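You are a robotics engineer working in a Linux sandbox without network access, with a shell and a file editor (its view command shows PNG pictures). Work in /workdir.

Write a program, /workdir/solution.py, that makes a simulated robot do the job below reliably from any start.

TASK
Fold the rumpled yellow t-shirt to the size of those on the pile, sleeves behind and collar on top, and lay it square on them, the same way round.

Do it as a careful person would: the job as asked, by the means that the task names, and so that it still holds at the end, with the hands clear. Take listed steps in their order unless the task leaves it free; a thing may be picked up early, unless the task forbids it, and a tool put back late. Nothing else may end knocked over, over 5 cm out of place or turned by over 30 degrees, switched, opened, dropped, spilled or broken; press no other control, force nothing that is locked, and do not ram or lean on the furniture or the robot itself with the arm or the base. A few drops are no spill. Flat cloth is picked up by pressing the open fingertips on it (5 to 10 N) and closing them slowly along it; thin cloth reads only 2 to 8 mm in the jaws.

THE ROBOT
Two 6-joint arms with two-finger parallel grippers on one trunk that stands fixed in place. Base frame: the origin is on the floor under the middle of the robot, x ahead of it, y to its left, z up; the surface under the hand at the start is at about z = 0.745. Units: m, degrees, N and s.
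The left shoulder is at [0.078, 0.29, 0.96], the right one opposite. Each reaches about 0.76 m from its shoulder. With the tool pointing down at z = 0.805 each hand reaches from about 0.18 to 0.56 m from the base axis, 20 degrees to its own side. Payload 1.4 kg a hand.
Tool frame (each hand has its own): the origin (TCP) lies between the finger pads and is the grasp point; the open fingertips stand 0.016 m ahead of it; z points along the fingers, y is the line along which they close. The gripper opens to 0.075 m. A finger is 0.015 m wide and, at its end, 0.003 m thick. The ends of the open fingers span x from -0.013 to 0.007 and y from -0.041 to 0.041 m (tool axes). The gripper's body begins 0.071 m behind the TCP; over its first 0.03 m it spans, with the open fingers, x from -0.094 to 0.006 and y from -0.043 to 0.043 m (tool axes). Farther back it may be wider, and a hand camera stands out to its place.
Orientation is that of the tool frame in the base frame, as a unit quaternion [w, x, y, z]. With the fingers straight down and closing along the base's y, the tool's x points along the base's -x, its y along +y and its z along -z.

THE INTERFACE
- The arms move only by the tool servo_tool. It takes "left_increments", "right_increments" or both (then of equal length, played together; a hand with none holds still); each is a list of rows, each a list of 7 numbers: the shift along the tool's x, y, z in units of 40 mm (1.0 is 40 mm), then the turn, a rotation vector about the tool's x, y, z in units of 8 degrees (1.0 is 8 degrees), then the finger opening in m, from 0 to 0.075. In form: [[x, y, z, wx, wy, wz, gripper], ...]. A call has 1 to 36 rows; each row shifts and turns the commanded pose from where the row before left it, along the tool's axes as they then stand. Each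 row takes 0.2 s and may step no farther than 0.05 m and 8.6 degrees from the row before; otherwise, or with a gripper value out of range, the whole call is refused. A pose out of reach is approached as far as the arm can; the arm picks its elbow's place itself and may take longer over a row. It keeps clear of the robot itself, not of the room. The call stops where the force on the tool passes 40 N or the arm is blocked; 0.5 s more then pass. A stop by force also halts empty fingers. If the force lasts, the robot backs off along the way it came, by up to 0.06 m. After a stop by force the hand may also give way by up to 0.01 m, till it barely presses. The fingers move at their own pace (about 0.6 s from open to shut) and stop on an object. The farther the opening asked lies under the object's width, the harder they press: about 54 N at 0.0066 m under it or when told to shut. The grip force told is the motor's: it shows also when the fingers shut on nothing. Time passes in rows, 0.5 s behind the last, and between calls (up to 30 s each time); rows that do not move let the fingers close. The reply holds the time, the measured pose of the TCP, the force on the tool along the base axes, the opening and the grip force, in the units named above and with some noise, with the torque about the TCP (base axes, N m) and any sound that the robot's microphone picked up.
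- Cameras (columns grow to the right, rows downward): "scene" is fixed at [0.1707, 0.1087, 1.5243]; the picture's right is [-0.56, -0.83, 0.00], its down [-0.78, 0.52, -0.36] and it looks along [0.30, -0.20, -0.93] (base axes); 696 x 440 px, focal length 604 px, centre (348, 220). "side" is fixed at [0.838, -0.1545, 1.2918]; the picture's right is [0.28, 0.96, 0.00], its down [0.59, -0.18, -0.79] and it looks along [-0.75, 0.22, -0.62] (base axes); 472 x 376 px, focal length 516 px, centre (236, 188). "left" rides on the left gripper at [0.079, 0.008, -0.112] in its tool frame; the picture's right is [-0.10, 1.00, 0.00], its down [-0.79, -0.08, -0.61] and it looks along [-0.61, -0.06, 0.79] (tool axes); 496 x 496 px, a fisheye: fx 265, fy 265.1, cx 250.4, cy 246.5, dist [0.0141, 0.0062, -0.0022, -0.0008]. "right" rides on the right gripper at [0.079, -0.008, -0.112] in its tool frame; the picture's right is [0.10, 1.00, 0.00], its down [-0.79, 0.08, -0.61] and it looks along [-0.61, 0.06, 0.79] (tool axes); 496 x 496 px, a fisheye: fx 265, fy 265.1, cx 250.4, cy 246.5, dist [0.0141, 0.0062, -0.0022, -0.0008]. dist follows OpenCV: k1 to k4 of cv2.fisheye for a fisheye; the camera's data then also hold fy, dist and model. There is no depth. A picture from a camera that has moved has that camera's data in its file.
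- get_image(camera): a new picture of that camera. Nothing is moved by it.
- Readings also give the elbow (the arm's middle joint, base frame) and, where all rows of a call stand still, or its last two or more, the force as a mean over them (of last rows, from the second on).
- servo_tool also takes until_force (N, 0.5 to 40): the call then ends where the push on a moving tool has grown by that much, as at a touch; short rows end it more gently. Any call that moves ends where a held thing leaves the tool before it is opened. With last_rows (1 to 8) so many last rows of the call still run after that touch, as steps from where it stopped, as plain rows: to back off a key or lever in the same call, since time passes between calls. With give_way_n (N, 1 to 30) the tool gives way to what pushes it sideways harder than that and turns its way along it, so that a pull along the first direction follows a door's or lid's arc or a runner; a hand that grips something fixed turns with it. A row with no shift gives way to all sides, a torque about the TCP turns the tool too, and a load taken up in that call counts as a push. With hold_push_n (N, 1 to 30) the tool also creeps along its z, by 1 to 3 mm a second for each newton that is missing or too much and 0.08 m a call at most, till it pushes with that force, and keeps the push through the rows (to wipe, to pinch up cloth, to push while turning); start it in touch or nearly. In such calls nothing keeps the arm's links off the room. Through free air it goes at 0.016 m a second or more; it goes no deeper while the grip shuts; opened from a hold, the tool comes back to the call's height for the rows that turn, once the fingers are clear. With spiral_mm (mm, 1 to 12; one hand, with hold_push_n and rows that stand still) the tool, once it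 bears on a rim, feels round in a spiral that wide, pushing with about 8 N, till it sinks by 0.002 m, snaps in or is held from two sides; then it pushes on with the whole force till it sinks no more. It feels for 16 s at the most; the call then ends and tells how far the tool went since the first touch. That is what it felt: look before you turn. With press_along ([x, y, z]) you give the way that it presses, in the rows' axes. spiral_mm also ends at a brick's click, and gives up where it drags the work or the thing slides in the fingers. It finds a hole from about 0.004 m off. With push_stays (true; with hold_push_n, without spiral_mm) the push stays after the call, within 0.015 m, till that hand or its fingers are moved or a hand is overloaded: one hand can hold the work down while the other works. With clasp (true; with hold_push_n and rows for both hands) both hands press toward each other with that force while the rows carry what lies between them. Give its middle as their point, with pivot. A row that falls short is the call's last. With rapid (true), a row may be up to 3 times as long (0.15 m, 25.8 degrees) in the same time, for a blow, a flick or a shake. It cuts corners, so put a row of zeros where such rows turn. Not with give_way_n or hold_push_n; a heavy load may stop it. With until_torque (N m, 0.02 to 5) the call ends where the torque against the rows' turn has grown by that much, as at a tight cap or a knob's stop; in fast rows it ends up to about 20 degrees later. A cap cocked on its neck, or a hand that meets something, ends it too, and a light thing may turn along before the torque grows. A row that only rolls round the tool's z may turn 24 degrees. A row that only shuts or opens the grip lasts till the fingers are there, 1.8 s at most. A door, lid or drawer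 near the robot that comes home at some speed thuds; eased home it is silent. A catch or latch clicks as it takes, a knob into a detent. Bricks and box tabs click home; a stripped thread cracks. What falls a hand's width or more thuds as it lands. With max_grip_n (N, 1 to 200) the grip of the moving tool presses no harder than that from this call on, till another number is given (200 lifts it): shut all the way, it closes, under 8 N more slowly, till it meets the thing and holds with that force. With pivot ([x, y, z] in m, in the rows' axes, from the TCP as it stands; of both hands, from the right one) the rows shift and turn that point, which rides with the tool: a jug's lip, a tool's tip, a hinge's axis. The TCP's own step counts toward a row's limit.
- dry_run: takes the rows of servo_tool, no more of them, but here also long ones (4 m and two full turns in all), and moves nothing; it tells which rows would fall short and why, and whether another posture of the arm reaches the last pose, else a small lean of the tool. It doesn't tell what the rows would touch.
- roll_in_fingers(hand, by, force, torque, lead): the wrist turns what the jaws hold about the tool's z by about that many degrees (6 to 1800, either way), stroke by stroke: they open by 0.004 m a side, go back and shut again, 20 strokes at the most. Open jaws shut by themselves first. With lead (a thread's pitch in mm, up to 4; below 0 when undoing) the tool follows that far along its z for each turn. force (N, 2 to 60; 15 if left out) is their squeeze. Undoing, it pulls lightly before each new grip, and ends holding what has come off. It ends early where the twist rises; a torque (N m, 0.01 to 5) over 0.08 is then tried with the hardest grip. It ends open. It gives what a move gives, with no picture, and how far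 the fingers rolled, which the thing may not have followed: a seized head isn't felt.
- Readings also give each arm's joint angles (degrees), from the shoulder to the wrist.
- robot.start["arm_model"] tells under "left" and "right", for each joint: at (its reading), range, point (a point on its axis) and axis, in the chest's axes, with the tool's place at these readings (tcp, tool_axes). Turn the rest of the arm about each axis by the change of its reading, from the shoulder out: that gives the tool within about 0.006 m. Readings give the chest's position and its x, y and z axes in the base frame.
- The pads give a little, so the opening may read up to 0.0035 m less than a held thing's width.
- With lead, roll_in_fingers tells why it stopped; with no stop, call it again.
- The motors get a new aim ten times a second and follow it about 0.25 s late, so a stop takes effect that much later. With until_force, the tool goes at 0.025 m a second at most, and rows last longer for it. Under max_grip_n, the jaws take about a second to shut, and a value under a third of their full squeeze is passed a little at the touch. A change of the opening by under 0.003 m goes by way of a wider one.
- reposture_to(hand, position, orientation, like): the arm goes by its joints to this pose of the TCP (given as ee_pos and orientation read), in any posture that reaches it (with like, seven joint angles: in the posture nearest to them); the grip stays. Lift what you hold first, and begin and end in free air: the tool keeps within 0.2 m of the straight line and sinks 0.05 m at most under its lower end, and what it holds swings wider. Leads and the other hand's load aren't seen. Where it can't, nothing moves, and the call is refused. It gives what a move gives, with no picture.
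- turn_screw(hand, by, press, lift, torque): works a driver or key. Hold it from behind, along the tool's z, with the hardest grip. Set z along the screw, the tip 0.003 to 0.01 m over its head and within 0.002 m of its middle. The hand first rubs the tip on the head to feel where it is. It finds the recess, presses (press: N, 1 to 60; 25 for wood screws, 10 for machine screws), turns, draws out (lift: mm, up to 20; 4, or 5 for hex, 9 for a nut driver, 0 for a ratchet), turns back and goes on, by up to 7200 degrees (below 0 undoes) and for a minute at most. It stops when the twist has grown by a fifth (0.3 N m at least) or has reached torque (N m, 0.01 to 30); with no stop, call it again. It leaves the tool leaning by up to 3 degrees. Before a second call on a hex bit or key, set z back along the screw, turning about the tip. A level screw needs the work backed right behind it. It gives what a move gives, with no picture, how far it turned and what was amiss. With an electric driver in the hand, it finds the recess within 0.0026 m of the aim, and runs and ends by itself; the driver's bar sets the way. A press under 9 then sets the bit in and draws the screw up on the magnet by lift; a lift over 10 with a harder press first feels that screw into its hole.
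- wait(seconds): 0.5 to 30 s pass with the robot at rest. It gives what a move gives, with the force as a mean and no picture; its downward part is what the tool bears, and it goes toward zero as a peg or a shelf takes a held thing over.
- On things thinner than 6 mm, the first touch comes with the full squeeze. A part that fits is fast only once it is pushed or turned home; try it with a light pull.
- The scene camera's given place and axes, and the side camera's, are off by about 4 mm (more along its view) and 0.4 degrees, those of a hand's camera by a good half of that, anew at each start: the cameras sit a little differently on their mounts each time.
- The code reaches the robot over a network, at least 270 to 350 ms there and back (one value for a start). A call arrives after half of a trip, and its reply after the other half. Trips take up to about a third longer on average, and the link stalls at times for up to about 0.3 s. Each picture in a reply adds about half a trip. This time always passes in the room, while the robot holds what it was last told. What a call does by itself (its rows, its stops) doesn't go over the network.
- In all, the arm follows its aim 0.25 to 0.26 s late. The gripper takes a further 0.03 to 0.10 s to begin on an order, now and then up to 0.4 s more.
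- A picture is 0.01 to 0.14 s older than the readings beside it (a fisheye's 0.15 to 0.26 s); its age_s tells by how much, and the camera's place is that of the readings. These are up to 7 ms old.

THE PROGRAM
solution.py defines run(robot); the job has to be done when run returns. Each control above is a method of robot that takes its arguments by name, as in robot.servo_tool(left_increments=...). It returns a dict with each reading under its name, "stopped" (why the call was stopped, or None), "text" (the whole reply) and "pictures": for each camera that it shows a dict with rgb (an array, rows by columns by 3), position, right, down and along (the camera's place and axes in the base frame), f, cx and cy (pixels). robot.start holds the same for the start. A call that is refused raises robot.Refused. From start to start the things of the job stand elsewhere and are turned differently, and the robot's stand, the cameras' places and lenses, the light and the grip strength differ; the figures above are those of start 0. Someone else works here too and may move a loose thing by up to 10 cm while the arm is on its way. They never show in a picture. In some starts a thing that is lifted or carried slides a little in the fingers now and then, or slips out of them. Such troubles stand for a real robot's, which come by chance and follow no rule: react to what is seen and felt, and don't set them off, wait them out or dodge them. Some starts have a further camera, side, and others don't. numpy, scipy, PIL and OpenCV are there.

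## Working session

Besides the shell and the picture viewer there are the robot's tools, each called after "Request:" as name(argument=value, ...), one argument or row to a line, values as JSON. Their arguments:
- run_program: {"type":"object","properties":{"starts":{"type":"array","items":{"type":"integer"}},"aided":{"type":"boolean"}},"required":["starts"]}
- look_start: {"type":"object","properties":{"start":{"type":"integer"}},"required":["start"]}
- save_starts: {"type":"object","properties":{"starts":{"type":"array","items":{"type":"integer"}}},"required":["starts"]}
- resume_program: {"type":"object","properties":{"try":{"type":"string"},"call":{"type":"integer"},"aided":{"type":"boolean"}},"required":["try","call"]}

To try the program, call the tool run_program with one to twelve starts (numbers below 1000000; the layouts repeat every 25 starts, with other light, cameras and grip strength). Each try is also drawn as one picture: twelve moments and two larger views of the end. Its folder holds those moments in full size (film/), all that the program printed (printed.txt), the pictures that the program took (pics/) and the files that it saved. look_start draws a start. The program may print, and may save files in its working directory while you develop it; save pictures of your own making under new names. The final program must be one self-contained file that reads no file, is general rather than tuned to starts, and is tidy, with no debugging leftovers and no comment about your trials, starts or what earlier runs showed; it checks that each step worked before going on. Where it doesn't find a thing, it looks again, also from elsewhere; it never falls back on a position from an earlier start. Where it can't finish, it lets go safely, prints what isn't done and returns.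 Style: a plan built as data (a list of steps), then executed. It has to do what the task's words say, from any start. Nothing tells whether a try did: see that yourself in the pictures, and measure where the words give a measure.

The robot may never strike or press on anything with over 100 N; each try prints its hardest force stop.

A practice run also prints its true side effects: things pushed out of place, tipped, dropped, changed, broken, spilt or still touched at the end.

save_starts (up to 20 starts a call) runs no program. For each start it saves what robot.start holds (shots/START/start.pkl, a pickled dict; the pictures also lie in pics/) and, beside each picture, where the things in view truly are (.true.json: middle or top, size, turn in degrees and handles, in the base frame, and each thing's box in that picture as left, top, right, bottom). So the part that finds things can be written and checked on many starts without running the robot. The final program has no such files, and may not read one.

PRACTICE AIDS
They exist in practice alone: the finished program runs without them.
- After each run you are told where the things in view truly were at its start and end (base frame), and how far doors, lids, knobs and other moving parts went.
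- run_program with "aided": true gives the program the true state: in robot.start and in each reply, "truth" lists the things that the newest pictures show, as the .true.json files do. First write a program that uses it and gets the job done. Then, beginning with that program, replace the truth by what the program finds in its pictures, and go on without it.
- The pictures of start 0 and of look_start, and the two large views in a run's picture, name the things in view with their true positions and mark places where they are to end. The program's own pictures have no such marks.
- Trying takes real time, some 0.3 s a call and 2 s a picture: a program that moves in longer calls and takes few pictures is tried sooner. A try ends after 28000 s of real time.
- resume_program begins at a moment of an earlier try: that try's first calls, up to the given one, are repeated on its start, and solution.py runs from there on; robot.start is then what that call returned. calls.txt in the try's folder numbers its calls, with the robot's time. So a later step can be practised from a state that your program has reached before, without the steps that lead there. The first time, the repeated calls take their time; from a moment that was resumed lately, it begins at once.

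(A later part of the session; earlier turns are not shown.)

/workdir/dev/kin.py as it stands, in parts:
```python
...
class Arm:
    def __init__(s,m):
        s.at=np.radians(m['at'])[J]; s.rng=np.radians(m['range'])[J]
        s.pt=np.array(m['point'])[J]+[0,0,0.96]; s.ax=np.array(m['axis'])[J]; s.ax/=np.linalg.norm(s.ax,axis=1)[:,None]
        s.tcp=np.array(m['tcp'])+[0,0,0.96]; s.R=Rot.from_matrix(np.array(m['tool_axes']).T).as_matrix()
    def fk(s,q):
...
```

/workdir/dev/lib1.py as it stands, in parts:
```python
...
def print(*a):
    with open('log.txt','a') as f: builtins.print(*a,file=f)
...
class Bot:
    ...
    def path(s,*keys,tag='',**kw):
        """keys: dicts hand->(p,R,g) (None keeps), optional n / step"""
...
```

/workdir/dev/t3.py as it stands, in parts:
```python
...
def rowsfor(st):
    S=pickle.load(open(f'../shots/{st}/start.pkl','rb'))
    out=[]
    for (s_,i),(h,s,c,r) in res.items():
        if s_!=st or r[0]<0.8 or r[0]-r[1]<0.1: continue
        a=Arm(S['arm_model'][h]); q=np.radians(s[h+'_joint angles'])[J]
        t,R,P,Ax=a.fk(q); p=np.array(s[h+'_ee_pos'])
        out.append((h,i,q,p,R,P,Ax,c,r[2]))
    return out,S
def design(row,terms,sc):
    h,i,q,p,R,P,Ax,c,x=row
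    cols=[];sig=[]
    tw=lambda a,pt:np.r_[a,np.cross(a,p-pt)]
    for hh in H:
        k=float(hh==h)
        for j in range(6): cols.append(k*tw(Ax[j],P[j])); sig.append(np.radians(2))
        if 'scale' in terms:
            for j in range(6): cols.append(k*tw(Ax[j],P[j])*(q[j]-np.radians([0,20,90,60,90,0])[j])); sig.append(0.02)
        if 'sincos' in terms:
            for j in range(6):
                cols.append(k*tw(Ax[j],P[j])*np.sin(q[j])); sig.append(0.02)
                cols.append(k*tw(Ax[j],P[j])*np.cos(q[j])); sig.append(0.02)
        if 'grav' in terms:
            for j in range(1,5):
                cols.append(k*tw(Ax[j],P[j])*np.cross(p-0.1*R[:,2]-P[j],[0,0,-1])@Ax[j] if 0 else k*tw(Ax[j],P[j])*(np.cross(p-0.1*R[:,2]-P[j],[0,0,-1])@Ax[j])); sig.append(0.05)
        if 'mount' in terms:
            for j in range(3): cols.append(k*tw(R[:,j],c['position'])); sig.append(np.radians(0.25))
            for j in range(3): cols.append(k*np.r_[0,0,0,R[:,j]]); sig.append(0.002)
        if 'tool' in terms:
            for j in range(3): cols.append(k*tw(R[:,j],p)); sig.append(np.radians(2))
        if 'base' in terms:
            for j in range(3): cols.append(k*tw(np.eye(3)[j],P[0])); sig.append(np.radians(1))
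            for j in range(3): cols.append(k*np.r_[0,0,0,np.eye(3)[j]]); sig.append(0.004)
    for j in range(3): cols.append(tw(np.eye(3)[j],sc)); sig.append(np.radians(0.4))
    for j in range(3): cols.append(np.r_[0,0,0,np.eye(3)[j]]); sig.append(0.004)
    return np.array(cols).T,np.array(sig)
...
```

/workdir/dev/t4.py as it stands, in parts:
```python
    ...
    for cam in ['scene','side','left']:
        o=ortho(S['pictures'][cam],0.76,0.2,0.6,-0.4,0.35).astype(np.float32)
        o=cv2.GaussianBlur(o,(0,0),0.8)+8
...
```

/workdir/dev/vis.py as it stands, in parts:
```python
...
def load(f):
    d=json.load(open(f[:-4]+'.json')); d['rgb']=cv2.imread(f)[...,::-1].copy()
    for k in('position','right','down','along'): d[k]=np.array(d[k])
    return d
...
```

```bash
cd /workdir; cat > dev/core.py <<'E'
from dataclasses import dataclass

import cv2
import numpy as np
from scipy import ndimage
from scipy.optimize import least_squares
from scipy.spatial.transform import Rotation
from dbg import log, save, keep  #dbg

HANDS = ("left", "right")
TABLE = 0.745               # height of the table top
TIP = 0.016                 # the fingertips stand this far ahead of the TCP
TOUCH = TABLE + TIP         # height of the TCP when the fingertips touch the table
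UP = np.array([0.0, 0.0, 1.0])


# ---------------------------------------------------------------- geometry

def unit(v):
    return np.asarray(v, float) / (np.linalg.norm(v) + 1e-12)


def across(v):
    """The plane vector v, turned a quarter to the left."""
    return np.array([-v[1], v[0]])


def heading(v):
    return float(np.degrees(np.arctan2(v[1], v[0])))


def direction(degrees):
    return np.array([np.cos(np.radians(degrees)), np.sin(np.radians(degrees))])


def wrap(degrees, period=360.0):
    return (degrees + period / 2) % period - period / 2


def at(xy, z):
    return np.array([xy[0], xy[1], z], float)


def turn(rotvec):
    return cv2.Rodrigues(np.asarray(rotvec, float))[0]


def turn_between(a, b):
    """The rotation vector, in base axes, that takes orientation a to b."""
    return Rotation.from_matrix(b @ a.T).as_rotvec()


def tool(head=0.0, pitch=0.0, roll=0.0):
    """Fingers down, rolled about themselves, then pitched toward the heading."""
    angles = Rotation.from_euler("ZYZ", [head, -pitch, roll], degrees=True)
    return angles.as_matrix() @ np.diag([-1.0, 1.0, -1.0])


# ---------------------------------------------------------------- arms

class Arm:
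    """One arm's kinematics, and how far its true pose lies from its readings."""

    JOINTS = [0, 1, 3, 4, 5, 6]
    MARGIN = np.radians([3, 3, 10, 2.5, 3, 4])
    # Spread of the unknown errors: joints, base tilt and shift, camera mount turn and shift.
    SPREAD = np.r_[[0.04] * 6, [0.006] * 2, [0.005] * 3, [0.004] * 3, [0.002] * 3]

    def __init__(self, name, start):
        model, chest = start["arm_model"][name], np.array([0.0, 0.0, 0.96])
        self.name = name
        self.zero = np.radians(model["at"])[self.JOINTS]
        limits = np.radians(model["range"])[self.JOINTS]
        self.low, self.high = limits[:, 0] + self.MARGIN, limits[:, 1] - self.MARGIN
        self.points = np.array(model["point"])[self.JOINTS] + chest
        self.axes = np.array([unit(a) for a in np.array(model["axis"])[self.JOINTS]])
        self.tcp = np.array(model["tcp"]) + chest
        self.frame = Rotation.from_matrix(np.array(model["tool_axes"]).T).as_matrix()
        self.base = self.points[0, :2]
        self.errors, self.doubt = np.zeros(len(self.SPREAD)), np.diag(self.SPREAD ** 2)
        self.read(start)
        self.take_reading_as_command()
        self.grip = 0.075 if self.width > 0.02 else 0.0

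    def read(self, reply):
        w, x, y, z = reply[f"{self.name}_orientation"]
        self.reading = (np.array(reply[f"{self.name}_ee_pos"]), Rotation.from_quat([x, y, z, w]).as_matrix())
        self.angles = np.radians(reply[f"{self.name}_joint angles"])[self.JOINTS]
        self.width = reply[f"{self.name}_gripper_width"]
        self.force = np.array(reply[f"{self.name}_contact_force"])

    def take_reading_as_command(self):
        self.command, self.goal = self.reading, self.angles.copy()

    def chain(self, q):
        """Position and axes of the tool, and points and axes of the joints, by the plain model."""
        rot, shift, points, axes = np.eye(3), np.zeros(3), [], []
        for point, axis, angle in zip(self.points, self.axes, q - self.zero):
            points.append(rot @ point + shift)
            axes.append(rot @ axis)
            rot = rot @ turn(axis * angle)
            shift = points[-1] - rot @ point
        return rot @ self.tcp + shift, rot @ self.frame, np.array(points), np.array(axes)

    def true_chain(self, q):
        p, r, points, axes = self.chain(q + self.errors[:6])
        tilt = turn([*self.errors[6:8], 0.0])
        shift = self.points[0] - tilt @ self.points[0] + self.errors[8:11]
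        return tilt @ p + shift, tilt @ r, points @ tilt.T + shift, axes @ tilt.T

    def pose(self):
        return self.true_chain(self.angles)[:2]

    def aim(self):
        return self.true_chain(self.goal)[:2]

    def bearing(self, p):
        return heading(np.asarray(p)[:2] - self.base)

    def reach(self, p):
        return float(np.linalg.norm(np.asarray(p)[:2] - self.base))

    def solve(self, p, r, q=None, rounds=25):
        """Joint readings that bring the tool to p, turned as nearly like r as the joints allow."""
        q = np.clip(self.goal if q is None else q, self.low, self.high)
        for _ in range(rounds):
            here, frame, points, axes = self.true_chain(q)
            weigh = np.diag([0.03, 0.012, 0.02]) @ frame.T
            miss = np.r_[p - here, weigh @ turn_between(frame, r)]
            jac = np.vstack([np.cross(axes, here - points).T, weigh @ axes.T])
            free = np.ones(6, bool)
            for _ in range(3):
                j = jac * free
                step = np.linalg.solve(j.T @ j + 2e-5 * np.eye(6), j.T @ miss)
                stuck = (q <= self.low) & (step < 0) | (q >= self.high) & (step > 0)
                if not stuck.any():
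                    break
                free &= ~stuck
            q = np.clip(q + step * min(1.0, 0.3 / (np.abs(step).max() + 1e-9)), self.low, self.high)
            if np.abs(step).max() < 5e-4:
                break
        return q

    def true_camera(self, picture):
        """The hand camera's picture with its true place and axes."""
        (p0, r0), (p, r) = self.reading, self.pose()
        rot = r @ turn(self.errors[11:14]) @ r0.T
        place = p + r @ (r0.T @ (picture["position"] - p0) + self.errors[14:17])
        return dict(picture, position=place, **{k: rot @ picture[k] for k in ("right", "down", "along")})

    def learn(self, place, correction, doubt):
        """Take in that the camera, thought to be at place, was found turned and shifted."""
        _, r, points, axes = self.true_chain(self.angles)
        eye = np.eye(3)

        def about(axis, point):
            return np.r_[axis, np.cross(axis, place - point)]

        def along(axis):
            return np.r_[0.0, 0.0, 0.0, axis]

        effect = np.array([about(a, p) for a, p in zip(axes, points)] + [about(a, points[0]) for a in eye[:2]]
                          + [along(a) for a in eye] + [about(a, place) for a in r.T] + [along(a) for a in r.T]).T
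        expected = effect @ self.doubt @ effect.T + doubt
        surprise = correction @ np.linalg.solve(expected, correction)
        log('learn', self.name, np.degrees(correction[:3]).round(1), (correction[3:] * 1000).round(), round(surprise, 1))  #dbg
        if surprise > 45:
            return False
        gain = self.doubt @ effect.T @ np.linalg.inv(expected)
        self.errors = self.errors + gain @ correction
        self.doubt = self.doubt - gain @ effect @ self.doubt
        return True


@dataclass
class To:
    """Where one hand is to be at the end of a leg; what is None stays as it is."""
    p: object = None
    r: object = None
    grip: object = None


@dataclass
class Leg:
    """One straight piece of a movement of one hand or both."""
    hands: dict
    step: float = 0.045     # metres a row at most
    rows: int = 1           # rows at least


class Body:
    """Both arms: turns legs into rows, plays them and takes pictures."""

    def __init__(self, robot):
        self.robot = robot
        self.arms = {h: Arm(h, robot.start) for h in HANDS}

    def _postures(self, legs, hands):
        """For every row: each hand's joint angles and grip."""
        now = {h: (*self.arms[h].aim(), self.arms[h].grip, self.arms[h].goal) for h in hands}
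        for leg in legs:
            ends, count = {}, leg.rows
            for h in hands:
                p, r, grip, q = now[h]
                to = leg.hands.get(h, To())
                end = p if to.p is None else np.asarray(to.p, float)
                if to.p is not None or to.r is not None:
                    q = self.arms[h].solve(end, r if to.r is None else to.r, q, 40)
                end, frame = self.arms[h].true_chain(q)[:2]
                ends[h] = (end, turn_between(r, frame), grip if to.grip is None else to.grip)
                count = max(count, int(np.ceil(np.linalg.norm(end - p) / leg.step)),
                            int(np.ceil(np.degrees(np.linalg.norm(ends[h][1])) / 8.0)))
            begin = dict(now)
            for share in np.arange(1, count + 1) / count:
                for h in hands:
                    (p, r, grip, _), (end, swing, last) = begin[h], ends[h]
                    p, r = p + share * (end - p), turn(share * swing) @ r
                    now[h] = (p, r, grip + share * (last - grip), self.arms[h].solve(p, r, now[h][3]))
                yield {h: (now[h][3], now[h][2]) for h in hands}

    def move(self, *legs, rapid=False):
        """Play the legs in as few calls as may be; False if the robot stopped on the way."""
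        hands = [h for h in HANDS if any(h in leg.hands for leg in legs)]
        pose = {h: self.arms[h].command for h in hands}
        scale = 3.0 if rapid else 1.0
        plan = []
        for posture in self._postures(legs, hands):
            ends = {h: self.arms[h].chain(posture[h][0])[:2] for h in hands}
            swing = {h: turn_between(pose[h][1], ends[h][1]) for h in hands}
            parts = int(max(max(np.linalg.norm(ends[h][0] - pose[h][0]) / 0.0495,
                                np.degrees(np.linalg.norm(swing[h])) / 8.55) for h in hands) / scale) + 1
            shift = {h: (ends[h][0] - pose[h][0]) / parts for h in hands}
            for _ in range(parts):
                row = {}
                for h in hands:
                    p, r = pose[h]
                    numbers = [*(r.T @ shift[h] / 0.04), *(np.degrees(r.T @ swing[h]) / parts / 8),
                               min(max(posture[h][1], 0.0), 0.075)]
                    pose[h] = (p + shift[h], turn(swing[h] / parts) @ r)
                    row[h] = ([float(v) for v in numbers], pose[h], posture[h][0])
                plan.append(row)
        for first in range(0, len(plan), 36):
            if not self._play(plan[first:first + 36], rapid):
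                return False
        return True

    def _play(self, plan, rapid):
        rows = {f"{h}_increments": [row[h][0] for row in plan] for h in plan[0]}
        reply = self.robot.servo_tool(**rows, **({"rapid": True} if rapid else {}))
        cut_short = bool(reply["stopped"]) or "out of reach" in reply["text"]
        for h, arm in self.arms.items():
            arm.read(reply)
            if h in plan[-1]:
                numbers, arm.command, arm.goal = plan[-1][h]
                arm.grip = numbers[6]
                if cut_short:
                    arm.take_reading_as_command()
        keep(self, reply, plan)  #dbg
        return not cut_short

    def picture(self, camera):
        reply = self.robot.get_image(camera=camera)
        picture = reply["pictures"][camera]
        picture = self.arms[camera].true_camera(picture) if camera in self.arms else picture
        keep(self, reply, picture=picture, camera=camera)  #dbg
        return picture


# ---------------------------------------------------------------- the table seen from above

CELL = 0.002                        # metres a cell of the map
CORNER = np.array([0.86, 0.62])     # x and y of the map's first cell; rows run to -x, columns to -y
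SHAPE = (380, 570)


def to_cell(xy):
    """Column and row on the map."""
    return ((CORNER - np.asarray(xy)[..., :2]) / CELL)[..., ::-1]


def to_table(cell):
    return CORNER - np.asarray(cell, float)[..., ::-1] * CELL


def cells_of(mask):
    """Table places of a mask's cells."""
    return CORNER - np.argwhere(mask) * CELL


def sample(image, cells):
    cells = np.asarray(cells, np.float32)
    flat = cells.reshape(-1, cells.shape[-2], 2)
    return cv2.remap(image, flat, None, cv2.INTER_LINEAR).reshape(cells.shape[:-1])


def disc(radius):
    size = 2 * int(round(radius / CELL)) + 1
    return cv2.getStructuringElement(cv2.MORPH_ELLIPSE, (size, size))


def morph(mask, operation, radius):
    return cv2.morphologyEx(mask.astype(np.uint8), operation, disc(radius)) > 0


def largest(mask):
    labels, count = ndimage.label(mask)
    return labels == 1 + np.argmax(np.bincount(labels.ravel())[1:]) if count else mask


def project(picture, points):
    """Pixel places of points in the base frame."""
    axes = np.array([picture["right"], picture["down"], picture["along"]])
    x, y, z = np.moveaxis((points - picture["position"]) @ axes.T, -1, 0)
    if picture.get("model") == "fisheye":
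        off = np.hypot(x, y) + 1e-9
        angle = np.arctan2(off, z)
        bent = angle * np.polyval([*picture["dist"][::-1], 1.0], angle ** 2)
        scale = np.where(angle < 1.05, bent / off, 1e4)
    else:
        scale = 1 / np.maximum(z, 1e-4)
    return np.stack([picture["cx"] + picture["f"] * x * scale,
                     picture["cy"] + picture.get("fy", picture["f"]) * y * scale], -1)


class View:
    """A picture laid onto the plane at height z, with its cells sorted by colour."""

    def __init__(self, picture, z=TABLE):
        self.picture, self.z = picture, z
        grid = to_table(np.stack(np.meshgrid(np.arange(SHAPE[1]), np.arange(SHAPE[0])), -1))
        grid = np.dstack([grid, np.full(SHAPE, z)])
        pixels = project(picture, grid).astype(np.float32)
        self.rgb = cv2.remap(np.ascontiguousarray(picture["rgb"]), pixels, None, cv2.INTER_LINEAR)
        inside = ((pixels > 1) & (pixels < np.array(picture["rgb"].shape[1::-1]) - 2)).all(-1)
        rays = np.linalg.norm(grid - picture["position"], axis=-1)
        self.blur = rays ** 2 / (picture["position"][2] - z) / picture["f"]     # metres a pixel, at worst
        red, green, blue = np.moveaxis(cv2.GaussianBlur(self.rgb.astype(np.float32), (0, 0), 0.8) + 8, -1, 0)
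        warm, golden = np.log(red / green), np.log(green / blue)
        tint = golden - 1.5 * warm
        woody = inside & (red > 70) & (warm > 0.05) & (warm < 0.55) & (golden > 0.2) & (abs(tint) < 0.32)
        woody = woody if woody.any() else np.ones(SHAPE, bool)
        tint -= np.median(tint[woody])
        self.light = np.log(red + green + blue)
        self.yellow = inside & (tint > 0.24) & (golden > 0.35) & (red > 36)
        self.wood = (inside & (abs(tint) < 0.17) & (golden > 0.6 * np.median(golden[woody]))
                     & (red > 0.4 * np.median(red[woody])))
        self.red = inside & (warm > 0.62) & (tint < -0.6) & (red > 45)
        self.blue = inside & (warm < -0.05) & (golden < -0.15)
        self.inside = inside

    def grain(self):
        """The wood's grain at even contrast, and where it is seen."""
        seen = morph(morph(self.wood, cv2.MORPH_CLOSE, CELL), cv2.MORPH_ERODE, 0.006).astype(np.float32)

        def smooth(image, sigma):
            return cv2.GaussianBlur(image * seen, (0, 0), sigma) / (cv2.GaussianBlur(seen, (0, 0), sigma) + 1e-3)

        detail = smooth(self.light, 1.0) - smooth(self.light, 5.0)
        return detail / np.sqrt(smooth(detail ** 2, 10.0) + 1e-4) * seen, seen > 0


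def match_grain(view, reference, span):
    """The turn and shift of a camera that lay its view of the grain on the reference's, and their doubt."""
    (grain, seen), (wanted, known) = view.grain(), reference
    usable = np.argwhere(seen & known & (view.blur < 0.005))
    if len(usable) < 3000:
        return None
    rows, columns = usable[np.random.default_rng(0).choice(len(usable), 4000)].T
    place, values = view.picture["position"], grain[rows, columns]
    rays = np.c_[to_table(np.c_[columns, rows]), np.full(len(rows), TABLE)] - place
    pivot = place + 0.13 * view.picture["along"]

    def found(rot, shift, count=None):
        origin = (pivot + (place - pivot) @ np.swapaxes(rot, -1, -2) + shift)[..., None, :]
        turned = rays[:count] @ np.swapaxes(rot, -1, -2)
        return sample(wanted, to_cell(origin + turned * (TABLE - origin[..., 2:]) / turned[..., 2:]))

    def misfit(x):
        return np.r_[found(turn(x[:3]), x[3:]) - values, x[3:] / 0.006]

    def slope(x):
        return np.array([(misfit(x + e) - misfit(x - e)) / (2 * e.sum()) for e in np.diag([2e-3] * 3 + [1e-3] * 3)]).T

    ticks = np.radians(np.arange(-span, span + 0.01, 0.7))
    turns = np.stack(np.meshgrid(ticks, ticks, ticks), -1).reshape(-1, 3)
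    scores = np.concatenate([found(Rotation.from_rotvec(part).as_matrix(), 0.0, 500) @ values[:500]
                             for part in np.array_split(turns, len(turns) // 1000 + 1)])
    guesses = []
    for guess in turns[np.argsort(-scores)[:300]]:
        if len(guesses) < 8 and all(np.linalg.norm(guess - other) > np.radians(1.5) for other in guesses):
            guesses.append(guess)
    fits = [least_squares(misfit, np.r_[g, 0, 0, 0], slope, x_scale=[1, 1, 1, 0.4, 0.4, 0.4], max_nfev=20)
            for g in guesses]
    best = min(fits, key=lambda fit: fit.cost)
    agreement = np.corrcoef(found(turn(best.x[:3]), best.x[3:]), values)[0, 1]
    log('grain', round(agreement, 2), len(usable))  #dbg
    if not agreement > 0.72:
        return None
    to_camera = np.eye(6)
    to_camera[3:, :3] = np.cross(np.eye(3), place - pivot).T
    doubt = np.linalg.inv(best.jac.T @ best.jac) * 4 + np.diag(np.r_[[0.0022] * 3, [0.0013] * 3] ** 2)
    return to_camera @ best.x, to_camera @ doubt @ to_camera.T


def shirt_mask(views):
    """Cells that some view shows yellow and hardly any shows as bare table."""
    votes, against = np.zeros(SHAPE), np.zeros(SHAPE)
    for view in views:
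        weight = 1 / np.maximum(view.blur, 0.0015) ** 2
        votes += weight * view.yellow
        against += weight * (view.wood | view.red | view.blue)
    mask = morph(votes > 2.0 * against, cv2.MORPH_OPEN, 0.004)
    return ndimage.binary_fill_holes(largest(morph(mask, cv2.MORPH_CLOSE, 0.004)))
E
cat > dev/dbg.py <<'E'
import time,pickle,os,re
import numpy as np,cv2
T0=time.time(); ST={'t':0,'n':0,'truth':None,'calls':0,'on':os.getcwd().startswith('/workdir/runs')}
def log(*a):
    if ST['on']:
        with open('log.txt','a') as f: print(*a,file=f)
    elif ST.get('verbose',True): print(*a)
def start_number():
    m=re.search(r'start(\d+)',os.getcwd()); return int(m.group(1)) if m else 0
def save(name,rgb):
    ST['n']+=1
    if ST['on']: cv2.imwrite(f'd{ST["n"]:03d}_{name}.jpg',np.ascontiguousarray(rgb[...,::-1]),[1,92])
    log('saved',ST['n'],name)
def keep(body,reply,plan=None,picture=None,camera=None):
    ST['calls']+=1
    for t in reply.get('truth',[]) or []:
        if 'yellow' in t['name']: ST['truth']=t
        if 'red' in t['name']: ST['pile']=t
    if plan is not None:
        s=f"#{ST['calls']} [{time.time()-T0:.0f}s t={reply['time_s']}] n={len(plan)}"
        for h in plan[-1]:
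            a=body.arms[h]; p=a.pose()[0]
            s+=f" | {h[0]} {p.round(3).tolist()} e{((p-a.aim()[0])*1000).round().astype(int).tolist()} F{a.force.round().astype(int).tolist()} w{a.width*1000:.1f}"
        log(s)
        ex=[x for x in reply['text'].split('\n') if not x.startswith(('left_','right_','time_s','chest','left joints','right joints','stops so far'))]
        if ex: log('   TXT',ex)
    else:
        if ST['on']: pickle.dump(dict(camera=camera,picture=picture,truth=ST['truth'],angles={h:a.angles for h,a in body.arms.items()},errors={h:a.errors for h,a in body.arms.items()},width={h:a.width for h,a in body.arms.items()}),open(f"p{ST['calls']:03d}.pkl",'wb'))
        log(f"#{ST['calls']} pic {camera}")
def truth():
    t=ST['truth']
    if t: log('   truth',t['own_corners'],'neck',t['neck'],'open',t['lies_open'],'top',t['top_z'])
    return t
E
cat > dev/fake.py <<'E'
"""kinematic stand-in for the robot: checks rows and reach offline"""
import pickle,numpy as np
from core import *
import core
class Refused(Exception): pass
class Fake:
    Refused=Refused
    def __init__(s,st=0):
        s.start=pickle.load(open(f'/workdir/shots/{st}/start.pkl','rb')); s.state=dict(s.start); s.t=0
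        s.arms={h:Arm(h,s.start) for h in HANDS}
        for a in s.arms.values(): a.low-=a.MARGIN; a.high+=a.MARGIN
        s.trace=[]
    def servo_tool(s,rapid=False,**k):
        n=0;txt=''
        tr={}
        for h in HANDS:
            rows=k.get(h+'_increments')
            if not rows: continue
            assert 1<=len(rows)<=36; n=len(rows); a=s.arms[h]; p,R=a.command; tr[h]=[]
            for r in rows:
                assert np.linalg.norm(r[:3])*0.04<=0.05*(3 if rapid else 1) and np.linalg.norm(r[3:6])*8<=8.6*(3 if rapid else 1) and 0<=r[6]<=0.075
                p=p+R@np.array(r[:3])*0.04; R=R@turn(np.radians(np.array(r[3:6])*8))
                q0=a.goal; a.goal=a.solve(p,R,a.goal,60); pp,RR=a.chain(a.goal)[:2]
                if np.linalg.norm(pp-p)>0.002 or np.linalg.norm(turn_between(R,RR))>0.02: txt+=f'{h} out of reach {p}\n'
                if np.abs(a.goal-q0).max()>0.5 and not rapid: print('  fast joint',h,np.degrees(a.goal-q0).round())
                tr[h].append(a.goal)
            a.command=(p,R); x,y,z,w=Rotation.from_matrix(R).as_quat(); q=np.degrees(a.goal)
            s.state.update({h+'_ee_pos':list(p),h+'_orientation':[w,x,y,z],h+'_joint angles':[q[0],q[1],0,*q[2:]],h+'_gripper_width':max(rows[-1][6],0.004)})
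        for i in range(n): s.trace.append({h:(tr[h][i] if h in tr else s.arms[h].goal) for h in HANDS})
        s.t+=0.2*n+0.85; s.state.update(time_s=round(s.t,1),text=txt,stopped=None)
        return s.state
    def get_image(s,camera):
        s.t+=0.45
        return {'pictures':{camera:s.start['pictures'][camera]}}
E
cat > dev/act.py <<'E'
from core import *
import dbg

PARK = {"left": To([0.17, 0.47, 1.02], tool(35, 15)), "right": To([0.17, -0.47, 1.02], tool(-35, 15))}
LOOK = {"left": To([0.21, 0.27, 1.10], tool(-25, 35)), "right": To([0.21, -0.23, 1.10], tool(40, 35))}
SIGHTS = [
    {"left": To([0.21, 0.27, 1.10], tool(-25, 35)), "right": To([0.21, -0.23, 1.10], tool(40, 35))},
    {"left": To([0.25, 0.26, 0.96], tool(-60, 15)), "right": To([0.30, -0.28, 0.96], tool(60, 15))},
    {"left": To([0.55, 0.20, 0.92], tool(-15, 20, -30)), "right": To([0.53, -0.12, 0.92], tool(20, 20, 30))},
    {"left": To([0.36, 0.16, 0.96], tool(0, 10, 20)), "right": To([0.30, -0.08, 0.90], tool(10, 5, -10))},
]

class Cell:
    def __init__(self, robot):
        self.body = Body(robot); self.arms = self.body.arms; self.move = self.body.move
        self.has_side = "side" in robot.start["pictures"]
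    def calibrate(self):
        self.move(Leg({h: To(t.p, t.r, 0.0) for h, t in PARK.items()}))
        scene = View(self.body.picture("scene")); self.reference = scene.grain()
        learnt = dict.fromkeys(HANDS, 0)
        for sight in SIGHTS:
            self.move(Leg(sight), Leg({}))
            for h, arm in self.arms.items():
                view = View(self.body.picture(h))
                found = match_grain(view, self.reference, 3.5 if learnt[h] else 8.4)
                if found: learnt[h] += arm.learn(view.picture["position"], *found)
        for h, arm in self.arms.items(): log('errors', h, learnt[h], np.degrees(arm.errors[:8]).round(1), (arm.errors[8:11]*1000).round())
    def survey(self, name='survey', before=(), z=TABLE+0.003):
        self.move(*before, Leg({h: To(t.p, t.r, 0.0) for h, t in LOOK.items()}))
        views = [View(self.body.picture(c), z) for c in ("scene", "left", "right")]
        mask = shirt_mask(views); dbg.truth()
        save(name, draw(views, mask))
        return views, mask
    def pinch_pose(self, hand, xy, closing):
        """Tool axes for a pinch with both fingertips level, closing as nearly as may be along the given way."""
        arm, best = self.arms[hand], None
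        bearing = arm.bearing(xy)
        head = bearing + wrap(heading(closing) - 90 - bearing, 180)
        options = sorted((abs(off) + 0.5*abs(pitch) + 0.1*abs(head+flip+off-bearing), head+flip+off, pitch) for flip in (0,-180,180) for off in range(-90, 91, 10) for pitch in (0,10,20,30,40,50) if abs(head+flip+off-bearing) < 106)
        for _, h, pitch in options:
            if arm.reach(xy) > 0.455 + 0.0035*pitch*np.cos(np.radians(h-bearing)) + 0.03: continue
            r = tool(h, pitch); p = at(xy, TABLE) - TIP*r[:, 2]
            q = arm.solve(p + 0.03*UP, r, np.array([np.radians(bearing)*arm.axes[0][2], 0.6, 1.7, 0.7, 1.57, 0.0]), 40)
            here, frame = arm.true_chain(q)[:2]
            if np.linalg.norm(here-p-0.03*UP) < 0.002 and np.linalg.norm(turn_between(r, frame)) < 0.02:
                return p, r
        return None
    def pinch(self, targets, opening=0.055, above=0.09, press=1.0, close=4, lift=None):
        poses = {h: self.pinch_pose(h, *t) for h, t in targets.items()}
        if any(v is None for v in poses.values()): log('unreachable', targets); return False
        depth = {h: press*np.interp(self.arms[h].reach(poses[h][0]), [0.25, 0.55], [0.010, 0.019]) for h in poses}
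        self.move(Leg({h: To(p+above*UP, r, opening) for h, (p, r) in poses.items()}),
                  Leg({h: To(p+0.012*UP, r) for h, (p, r) in poses.items()}),
                  Leg({h: To(p-depth[h]*UP, r) for h, (p, r) in poses.items()}, rows=2),
                  Leg({h: To(grip=0.0) for h in poses}, rows=close))
        return all(self.arms[h].width > 0.0008 for h in poses)

def draw(views, mask=None, marks=()):
    num = np.zeros(SHAPE+(3,)); den = np.zeros(SHAPE)+1e-9
    for v in views:
        w = (1/np.maximum(v.blur, 0.001))**4*v.inside*np.where(morph(v.yellow|v.wood|v.red, cv2.MORPH_CLOSE, 0.016), 1, 1e-4)
        num += w[..., None]*v.rgb; den += w
    im = (num/den[..., None]).astype(np.uint8)
    if mask is not None:
        cv2.drawContours(im, cv2.findContours(morph(mask,cv2.MORPH_DILATE,0.002).astype(np.uint8), cv2.RETR_EXTERNAL, cv2.CHAIN_APPROX_NONE)[0], -1, (0, 255, 255), 1)
    t = dbg.ST['truth']
    if t:
        for i, c in enumerate(t['own_corners']+[t['neck']]):
            cv2.circle(im, tuple(int(v) for v in to_cell(c)), 3, [(255,0,0),(255,0,0),(0,0,255),(0,0,255),(255,0,255)][i], -1)
    for m in marks: cv2.drawMarker(im, tuple(int(v) for v in to_cell(m)), (0,255,0), cv2.MARKER_CROSS, 9)
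    return im

def tip_of(mask, toward, inset=0.02):
    pts = cells_of(mask); d = unit(toward); s = pts@d
    tip = pts[s > s.max()-0.003].mean(0); tip = pts[np.argmin(np.linalg.norm(pts-tip, axis=1))]
    near = pts[np.linalg.norm(pts-tip, axis=1) < 0.05]
    inward = unit(near.mean(0)-tip)
    return tip+inset*inward, across(inward)

def shake(cell, hands, amp=0.05, times=2):
    p = {h: cell.arms[h].aim()[0] for h in hands}
    legs = []
    for _ in range(times):
        legs += [Leg({h: To(p[h]-amp*UP) for h in hands}, step=0.14), Leg({h: To(p[h]) for h in hands}, step=0.14)]
    cell.move(*legs, rapid=True)

def string_out(cell, mask, toward, do_shake=True):
    if not cell.pinch({'left': tip_of(mask, toward)}): 
        p = cell.arms['left'].pose()[0]
        return [Leg({'left': To(p+0.08*UP, grip=0.05)})], False
    p = cell.arms['left'].pose()[0]
    cell.move(Leg({'left': To(p+0.10*UP), 'right': PARK['right']}), Leg({'left': To([0.40, -0.05, 1.31], tool(-46, 85))}))
    dbg.truth()
    if do_shake: shake(cell, ['left'], 0.08)
    cell.move(Leg({'left': To([0.40, -0.07, 1.27], tool(-46, 75))}), Leg({'left': To([0.36, 0.36, 0.84], tool(0, 10, 0))}), Leg({'left': To([0.35, 0.43, 0.785], tool(0, 0, 0))}))
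    ok = cell.arms['left'].width > 0.0008
    return [Leg({'left': To(grip=0.045)}, rows=2), Leg({'left': To([0.34, 0.45, 0.88])})], ok

def spread(cell, a, b, width, do_shake=True, away=False, length=0.40, yc=0.12):
    if not cell.pinch({'left': a, 'right': b}):
        return [Leg({h: To(grip=0.05) for h in HANDS}, rows=2), Leg({h: To(cell.arms[h].pose()[0]+0.08*UP) for h in HANDS})], False
    P = {h: cell.arms[h].pose()[0] for h in HANDS}
    def both(x, z, pitch, w=width): return {h: To([x, yc+s*w/2, z], tool(cell.arms[h].bearing([x, yc+s*w/2])*0.7, pitch)) for h, s in zip(HANDS, (1, -1))}
    top = TABLE+length+0.06
    cell.move(Leg({h: To(P[h]+0.08*UP) for h in HANDS}), Leg(both(0.47, top, 60)))
    if do_shake: shake(cell, HANDS, 0.07)
    cell.body.picture('left'); cell.body.picture('right'); dbg.truth()
    cell.move(Leg(both(0.61, top-0.04, 80)), Leg(both(0.29, 0.83, 5)), Leg(both(0.23, 0.785, 0)))
    ok = all(cell.arms[h].width > 0.0008 for h in HANDS)
    return [Leg({h: To(grip=0.045) for h in HANDS}, rows=2), Leg(both(0.22, 0.88, 0, width+0.02))], ok
E
cat > solution.py <<'E'
import sys,os
sys.path.insert(0,'/workdir/dev')
from act import *
def run(robot):
    c=Cell(robot); c.calibrate()
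    views,mask=c.survey()
    toward=(0,1); done=0
    for k in range(3):
        legs,ok=string_out(c,mask,toward,do_shake=dbg.start_number()%2==0)
        views,mask=c.survey(before=legs)
        if ok: toward=(0,-1); done+=1
        if done==2: break
    for k in range(2):
        a,b=tip_of(mask,(0,1)),tip_of(mask,(0,-1)); w=np.linalg.norm(a[0]-b[0]); log('width',w)
        legs,ok=spread(c,a,b,min(w+0.03,0.46))
        views,mask=c.survey(before=legs)
        if ok: break
E
cd dev; time python3 -c "
import sys; sys.path.insert(0,'..')
from fake import *
import solution
solution.run(Fake(6))
" | grep -v 'pic\|saved' | cut -c1-200
```

```text
#1 [0s t=2.6] n=9 | l [0.17, 0.47, 1.02] e[0, 0, 0] F[-1, 0, -1] w4.0 | r [0.17, -0.47, 1.02] e[0, 0, 0] F[0, 1, 0] w4.0
   TXT ['']
#3 [0s t=6.2] n=11 | l [0.21, 0.27, 1.1] e[0, 0, 0] F[-1, 0, -1] w4.0 | r [0.21, -0.23, 1.1] e[0, 0, 0] F[0, 1, 0] w4.0
   TXT ['']
grain 0.89 34739
learn left [-2.4 -1.3  2.5] [-0.  2.  3.] 3.0
grain 0.93 33557
learn right [-2.2 -0.5 -4.2] [ 4. 10. -6.] 12.8
#6 [3s t=9.3] n=7 | l [0.25, 0.26, 0.96] e[0, 0, 0] F[-1, 0, -1] w4.0 | r [0.3, -0.28, 0.96] e[0, 0, 0] F[0, 1, 0] w4.0
   TXT ['']
grain 0.94 34875
learn left [-0.3 -0.3 -0.8] [-0. -5.  1.] 18.5
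grain 0.92 34049
learn right [ 1.5 -0.4 -1.2] [ 3. -9.  6.] 20.2
#9 [5s t=12.6] n=8 | l [0.55, 0.2, 0.92] e[0, 0, 0] F[-1, 0, -1] w4.0 | r [0.53, -0.12, 0.92] e[0, 0, 0] F[0, 1, 0] w4.0
   TXT ['']
grain 0.95 35363
learn left [0.2 0.2 0. ] [ 1. -0. -1.] 1.3
grain 0.95 33283
learn right [-0.2  0.6 -0. ] [ 2. -0. -1.] 6.2
#12 [6s t=16.4] n=10 | l [0.36, 0.16, 0.96] e[0, 0, 0] F[-1, 0, -1] w4.0 | r [0.3, -0.08, 0.9] e[0, 0, 0] F[0, 1, 0] w4.0
   TXT ['']
grain 0.95 35333
learn left [-0.3  0.1 -0.3] [ 1. -1.  1.] 4.1
grain 0.96 33310
learn right [-0.2 -0.1 -0.2] [-3. -1. -2.] 3.8
errors left 4 [-1.5 -1.5 -0.1  0.  -0.5  1.2 -1.1  0.1] [-1. -6. -5.]
errors right 4 [-3.9  0.1 -0.2  0.3  0.4  0.2 -1.4 -0.5] [-8. 11. -1.]
#15 [7s t=19.5] n=7 | l [0.21, 0.27, 1.1] e[0, 0, 0] F[-1, 0, -1] w4.0 | r [0.21, -0.23, 1.1] e[0, 0, 0] F[0, 1, 0] w4.0
   TXT ['']
#19 [8s t=25.1] n=17 | l [0.363, 0.222, 0.749] e[0, 0, 0] F[-1, 0, -1] w4.0
   TXT ['']
#20 [8s t=30.4] n=22 | l [0.4, -0.05, 1.31] e[0, 0, 0] F[-1, 0, -1] w4.0 | r [0.17, -0.47, 1.02] e[0, 0, 0] F[0, 1, 0] w4.0
   TXT ['']
#21 [8s t=32.0] n=4 | l [0.4, -0.05, 1.31] e[0, 0, 0] F[-1, 0, -1] w4.0
   TXT ['']
#22 [8s t=36.5] n=18 | l [0.35, 0.43, 0.785] e[0, 0, 0] F[-1, 0, -1] w4.0
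   TXT ['']
#23 [8s t=40.4] n=15 | l [0.21, 0.27, 1.1] e[0, 0, 0] F[-1, 0, -1] w4.0 | r [0.21, -0.23, 1.1] e[0, 0, 0] F[0, 1, 0] w4.0
   TXT ['']
#27 [8s t=46.0] n=17 | l [0.432, 0.053, 0.745] e[0, 0, 0] F[-1, 0, -1] w4.0
   TXT ['']
#28 [8s t=51.2] n=22 | l [0.4, -0.05, 1.31] e[0, 0, 0] F[-1, 0, -1] w4.0 | r [0.17, -0.47, 1.02] e[0, 0, 0] F[0, 1, 0] w4.0
   TXT ['']
#29 [8s t=52.9] n=4 | l [0.4, -0.05, 1.31] e[0, 0, 0] F[-1, 0, -1] w4.0
   TXT ['']
#30 [8s t=57.3] n=18 | l [0.35, 0.43, 0.785] e[0, 0, 0] F[-1, 0, -1] w4.0
   TXT ['']
#31 [9s t=61.2] n=15 | l [0.21, 0.27, 1.1] e[0, 0, 0] F[-1, 0, -1] w4.0 | r [0.21, -0.23, 1.1] e[0, 0, 0] F[0, 1, 0] w4.0
   TXT ['']
width 0.1824738215099677
#35 [9s t=67.0] n=18 | l [0.363, 0.222, 0.749] e[0, 0, 0] F[-1, 0, -1] w4.0 | r [0.434, 0.048, 0.742] e[0, 0, 0] F[0, 1, 0] w4.0
   TXT ['']
#36 [9s t=70.8] n=15 | l [0.47, 0.226, 1.205] e[0, 0, 0] F[-1, 0, -1] w4.0 | r [0.47, 0.014, 1.205] e[0, 0, 0] F[0, 1, 0] w4.0
   TXT ['']
#37 [9s t=72.5] n=4 | l [0.47, 0.226, 1.205] e[0, 0, 0] F[-1, 0, -1] w4.0 | r [0.47, 0.014, 1.205] e[0, 0, 0] F[0, 1, 0] w4.0
   TXT ['']
#40 [9s t=77.6] n=17 | l [0.23, 0.226, 0.785] e[0, 0, 0] F[-1, 0, -1] w4.0 | r [0.23, 0.014, 0.785] e[0, 0, 0] F[0, 1, 0] w4.0
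   TXT ['']
#41 [9s t=81.1] n=13 | l [0.21, 0.27, 1.1] e[0, 0, 0] F[-1, 0, -1] w4.0 | r [0.21, -0.23, 1.1] e[0, 0, 0] F[0, 1, 0] w4.0
   TXT ['']
real	0m10.127s
user	0m16.258s
sys	0m0.411s
```

Request:
run_program(
  starts=[0,1,5,6,7,10],
  aided=true,
)

```text
start 0: the program ran to its end; ended at 105 s after 44 calls; force stops 0; side effects: none; picture: runs/007_start0/film.png
truly, at the start (base frame, m): small yellow t-shirt middle [0.385, 0.145, 0.779], its own corners (two of the hem, then the upper outer ends) [[0.317, 0.145, 0.747], [0.374, 0.146, 0.746], [0.415, 0.051, 0.746], [0.327, 0.227, 0.751]], the middle of its top edge [0.477, 0.139, 0.746], 21% lying open; folded red t-shirt middle [0.363, -0.279, 0.776], turned -106.0 degrees; folded blue t-shirt middle [0.361, -0.275, 0.755], turned -109.0 degrees
truly, at the end (base frame, m): small yellow t-shirt middle [0.295, 0.135, 0.755], its own corners (two of the hem, then the upper outer ends) [[0.395, 0.081, 0.758], [0.234, -0.105, 0.754], [0.487, 0.078, 0.749], [0.253, 0.313, 0.751]], the middle of its top edge [0.349, 0.294, 0.747], 52% lying open; folded blue t-shirt middle [0.361, -0.275, 0.755], turned -109.0 degrees; folded red t-shirt middle [0.363, -0.279, 0.776], turned -106.0 degrees

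start 1: the program ran to its end; ended at 116 s after 42 calls; force stops 0; side effects: none; picture: runs/007_start1/film.png
truly, at the start (base frame, m): small yellow t-shirt middle [0.386, 0.139, 0.779], its own corners (two of the hem, then the upper outer ends) [[0.377, 0.102, 0.747], [0.364, 0.159, 0.747], [0.374, 0.238, 0.746], [0.441, 0.103, 0.746]], the middle of its top edge [0.38, 0.17, 0.803], 19% lying open; folded red t-shirt middle [0.408, -0.277, 0.776], turned -73.0 degrees; folded blue t-shirt middle [0.406, -0.27, 0.755], turned -75.0 degrees
truly, at the end (base frame, m): small yellow t-shirt middle [0.303, 0.111, 0.754], its own corners (two of the hem, then the upper outer ends) [[0.227, 0.359, 0.773], [0.393, 0.19, 0.758], [0.273, -0.116, 0.747], [0.447, 0.181, 0.747]], the middle of its top edge [0.371, -0.037, 0.747], 56% lying open; folded blue t-shirt middle [0.406, -0.27, 0.755], turned -75.0 degrees; folded red t-shirt middle [0.408, -0.277, 0.776], turned -73.0 degrees

start 5: the program ran to its end; ended at 106 s after 46 calls; force stops 0; side effects: none; picture: runs/007_start5/film.png
truly, at the start (base frame, m): small yellow t-shirt middle [0.436, 0.139, 0.779], its own corners (two of the hem, then the upper outer ends) [[0.427, 0.102, 0.747], [0.414, 0.159, 0.747], [0.424, 0.238, 0.746], [0.491, 0.103, 0.746]], the middle of its top edge [0.43, 0.17, 0.803], 19% lying open; folded red t-shirt middle [0.434, -0.286, 0.776], turned -91.0 degrees; folded blue t-shirt middle [0.433, -0.285, 0.755], turned -93.0 degrees
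truly, at the end (base frame, m): small yellow t-shirt middle [0.481, -0.08, 0.758], its own corners (two of the hem, then the upper outer ends) [[0.642, -0.016, 0.747], [0.418, -0.042, 0.749], [0.218, -0.052, 0.755], [0.647, -0.196, 0.752]], the middle of its top edge [0.44, -0.092, 0.766], 43% lying open; folded red t-shirt middle [0.434, -0.286, 0.776], turned -91.0 degrees; folded blue t-shirt middle [0.433, -0.285, 0.755], turned -93.0 degrees

start 6: the program ran to its end; ended at 137 s after 54 calls; force stops 1, the hardest at 40 N; side effects: none; picture: runs/007_start6/film.png
truly, at the start (base frame, m): small yellow t-shirt middle [0.375, 0.135, 0.779], its own corners (two of the hem, then the upper outer ends) [[0.443, 0.134, 0.747], [0.387, 0.134, 0.746], [0.345, 0.229, 0.746], [0.433, 0.053, 0.751]], the middle of its top edge [0.283, 0.14, 0.746], 21% lying open; folded red t-shirt middle [0.405, -0.286, 0.776], turned -84.0 degrees; folded blue t-shirt middle [0.405, -0.28, 0.755], turned -87.0 degrees
truly, at the end (base frame, m): small yellow t-shirt middle [0.251, 0.15, 0.763], its own corners (two of the hem, then the upper outer ends) [[0.358, 0.246, 0.747], [0.306, 0.159, 0.746], [0.318, 0.021, 0.757], [0.229, 0.234, 0.775]], the middle of its top edge [0.27, 0.03, 0.768], 29% lying open; folded red t-shirt middle [0.405, -0.286, 0.776], turned -84.0 degrees; folded blue t-shirt middle [0.405, -0.28, 0.755], turned -87.0 degrees

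start 7: the program ran to its end; ended at 107 s after 42 calls; force stops 0; side effects: none; picture: runs/007_start7/film.png
truly, at the start (base frame, m): small yellow t-shirt middle [0.374, 0.14, 0.779], its own corners (two of the hem, then the upper outer ends) [[0.383, 0.177, 0.747], [0.396, 0.12, 0.747], [0.386, 0.041, 0.746], [0.319, 0.177, 0.746]], the middle of its top edge [0.38, 0.109, 0.803], 19% lying open; folded red t-shirt middle [0.399, -0.279, 0.776], turned -104.0 degrees; folded blue t-shirt middle [0.398, -0.277, 0.755], turned -107.0 degrees
truly, at the end (base frame, m): small yellow t-shirt middle [0.436, 0.354, 0.767], its own corners (two of the hem, then the upper outer ends) [[0.414, 0.227, 0.747], [0.439, 0.268, 0.747], [0.491, 0.28, 0.746], [0.364, 0.435, 0.76]], the middle of its top edge [0.466, 0.349, 0.765], 22% lying open; folded red t-shirt middle [0.399, -0.279, 0.776], turned -104.0 degrees; folded blue t-shirt middle [0.398, -0.277, 0.755], turned -107.0 degrees

start 10: the program ran to its end; ended at 110 s after 44 calls; force stops 0; side effects: none; picture: runs/007_start10/film.png
truly, at the start (base frame, m): small yellow t-shirt middle [0.374, 0.14, 0.779], its own corners (two of the hem, then the upper outer ends) [[0.383, 0.177, 0.747], [0.396, 0.12, 0.747], [0.386, 0.041, 0.746], [0.319, 0.177, 0.746]], the middle of its top edge [0.38, 0.109, 0.803], 19% lying open; folded red t-shirt middle [0.353, -0.275, 0.776], turned -81.0 degrees; folded blue t-shirt middle [0.353, -0.266, 0.755], turned -83.0 degrees
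truly, at the end (base frame, m): small yellow t-shirt middle [0.297, 0.127, 0.756], its own corners (two of the hem, then the upper outer ends) [[0.355, 0.041, 0.754], [0.246, -0.064, 0.755], [0.494, 0.064, 0.746], [0.24, 0.331, 0.749]], the middle of its top edge [0.327, 0.168, 0.751], 47% lying open; folded blue t-shirt middle [0.353, -0.266, 0.755], turned -83.0 degrees; folded red t-shirt middle [0.353, -0.275, 0.776], turned -81.0 degrees
```

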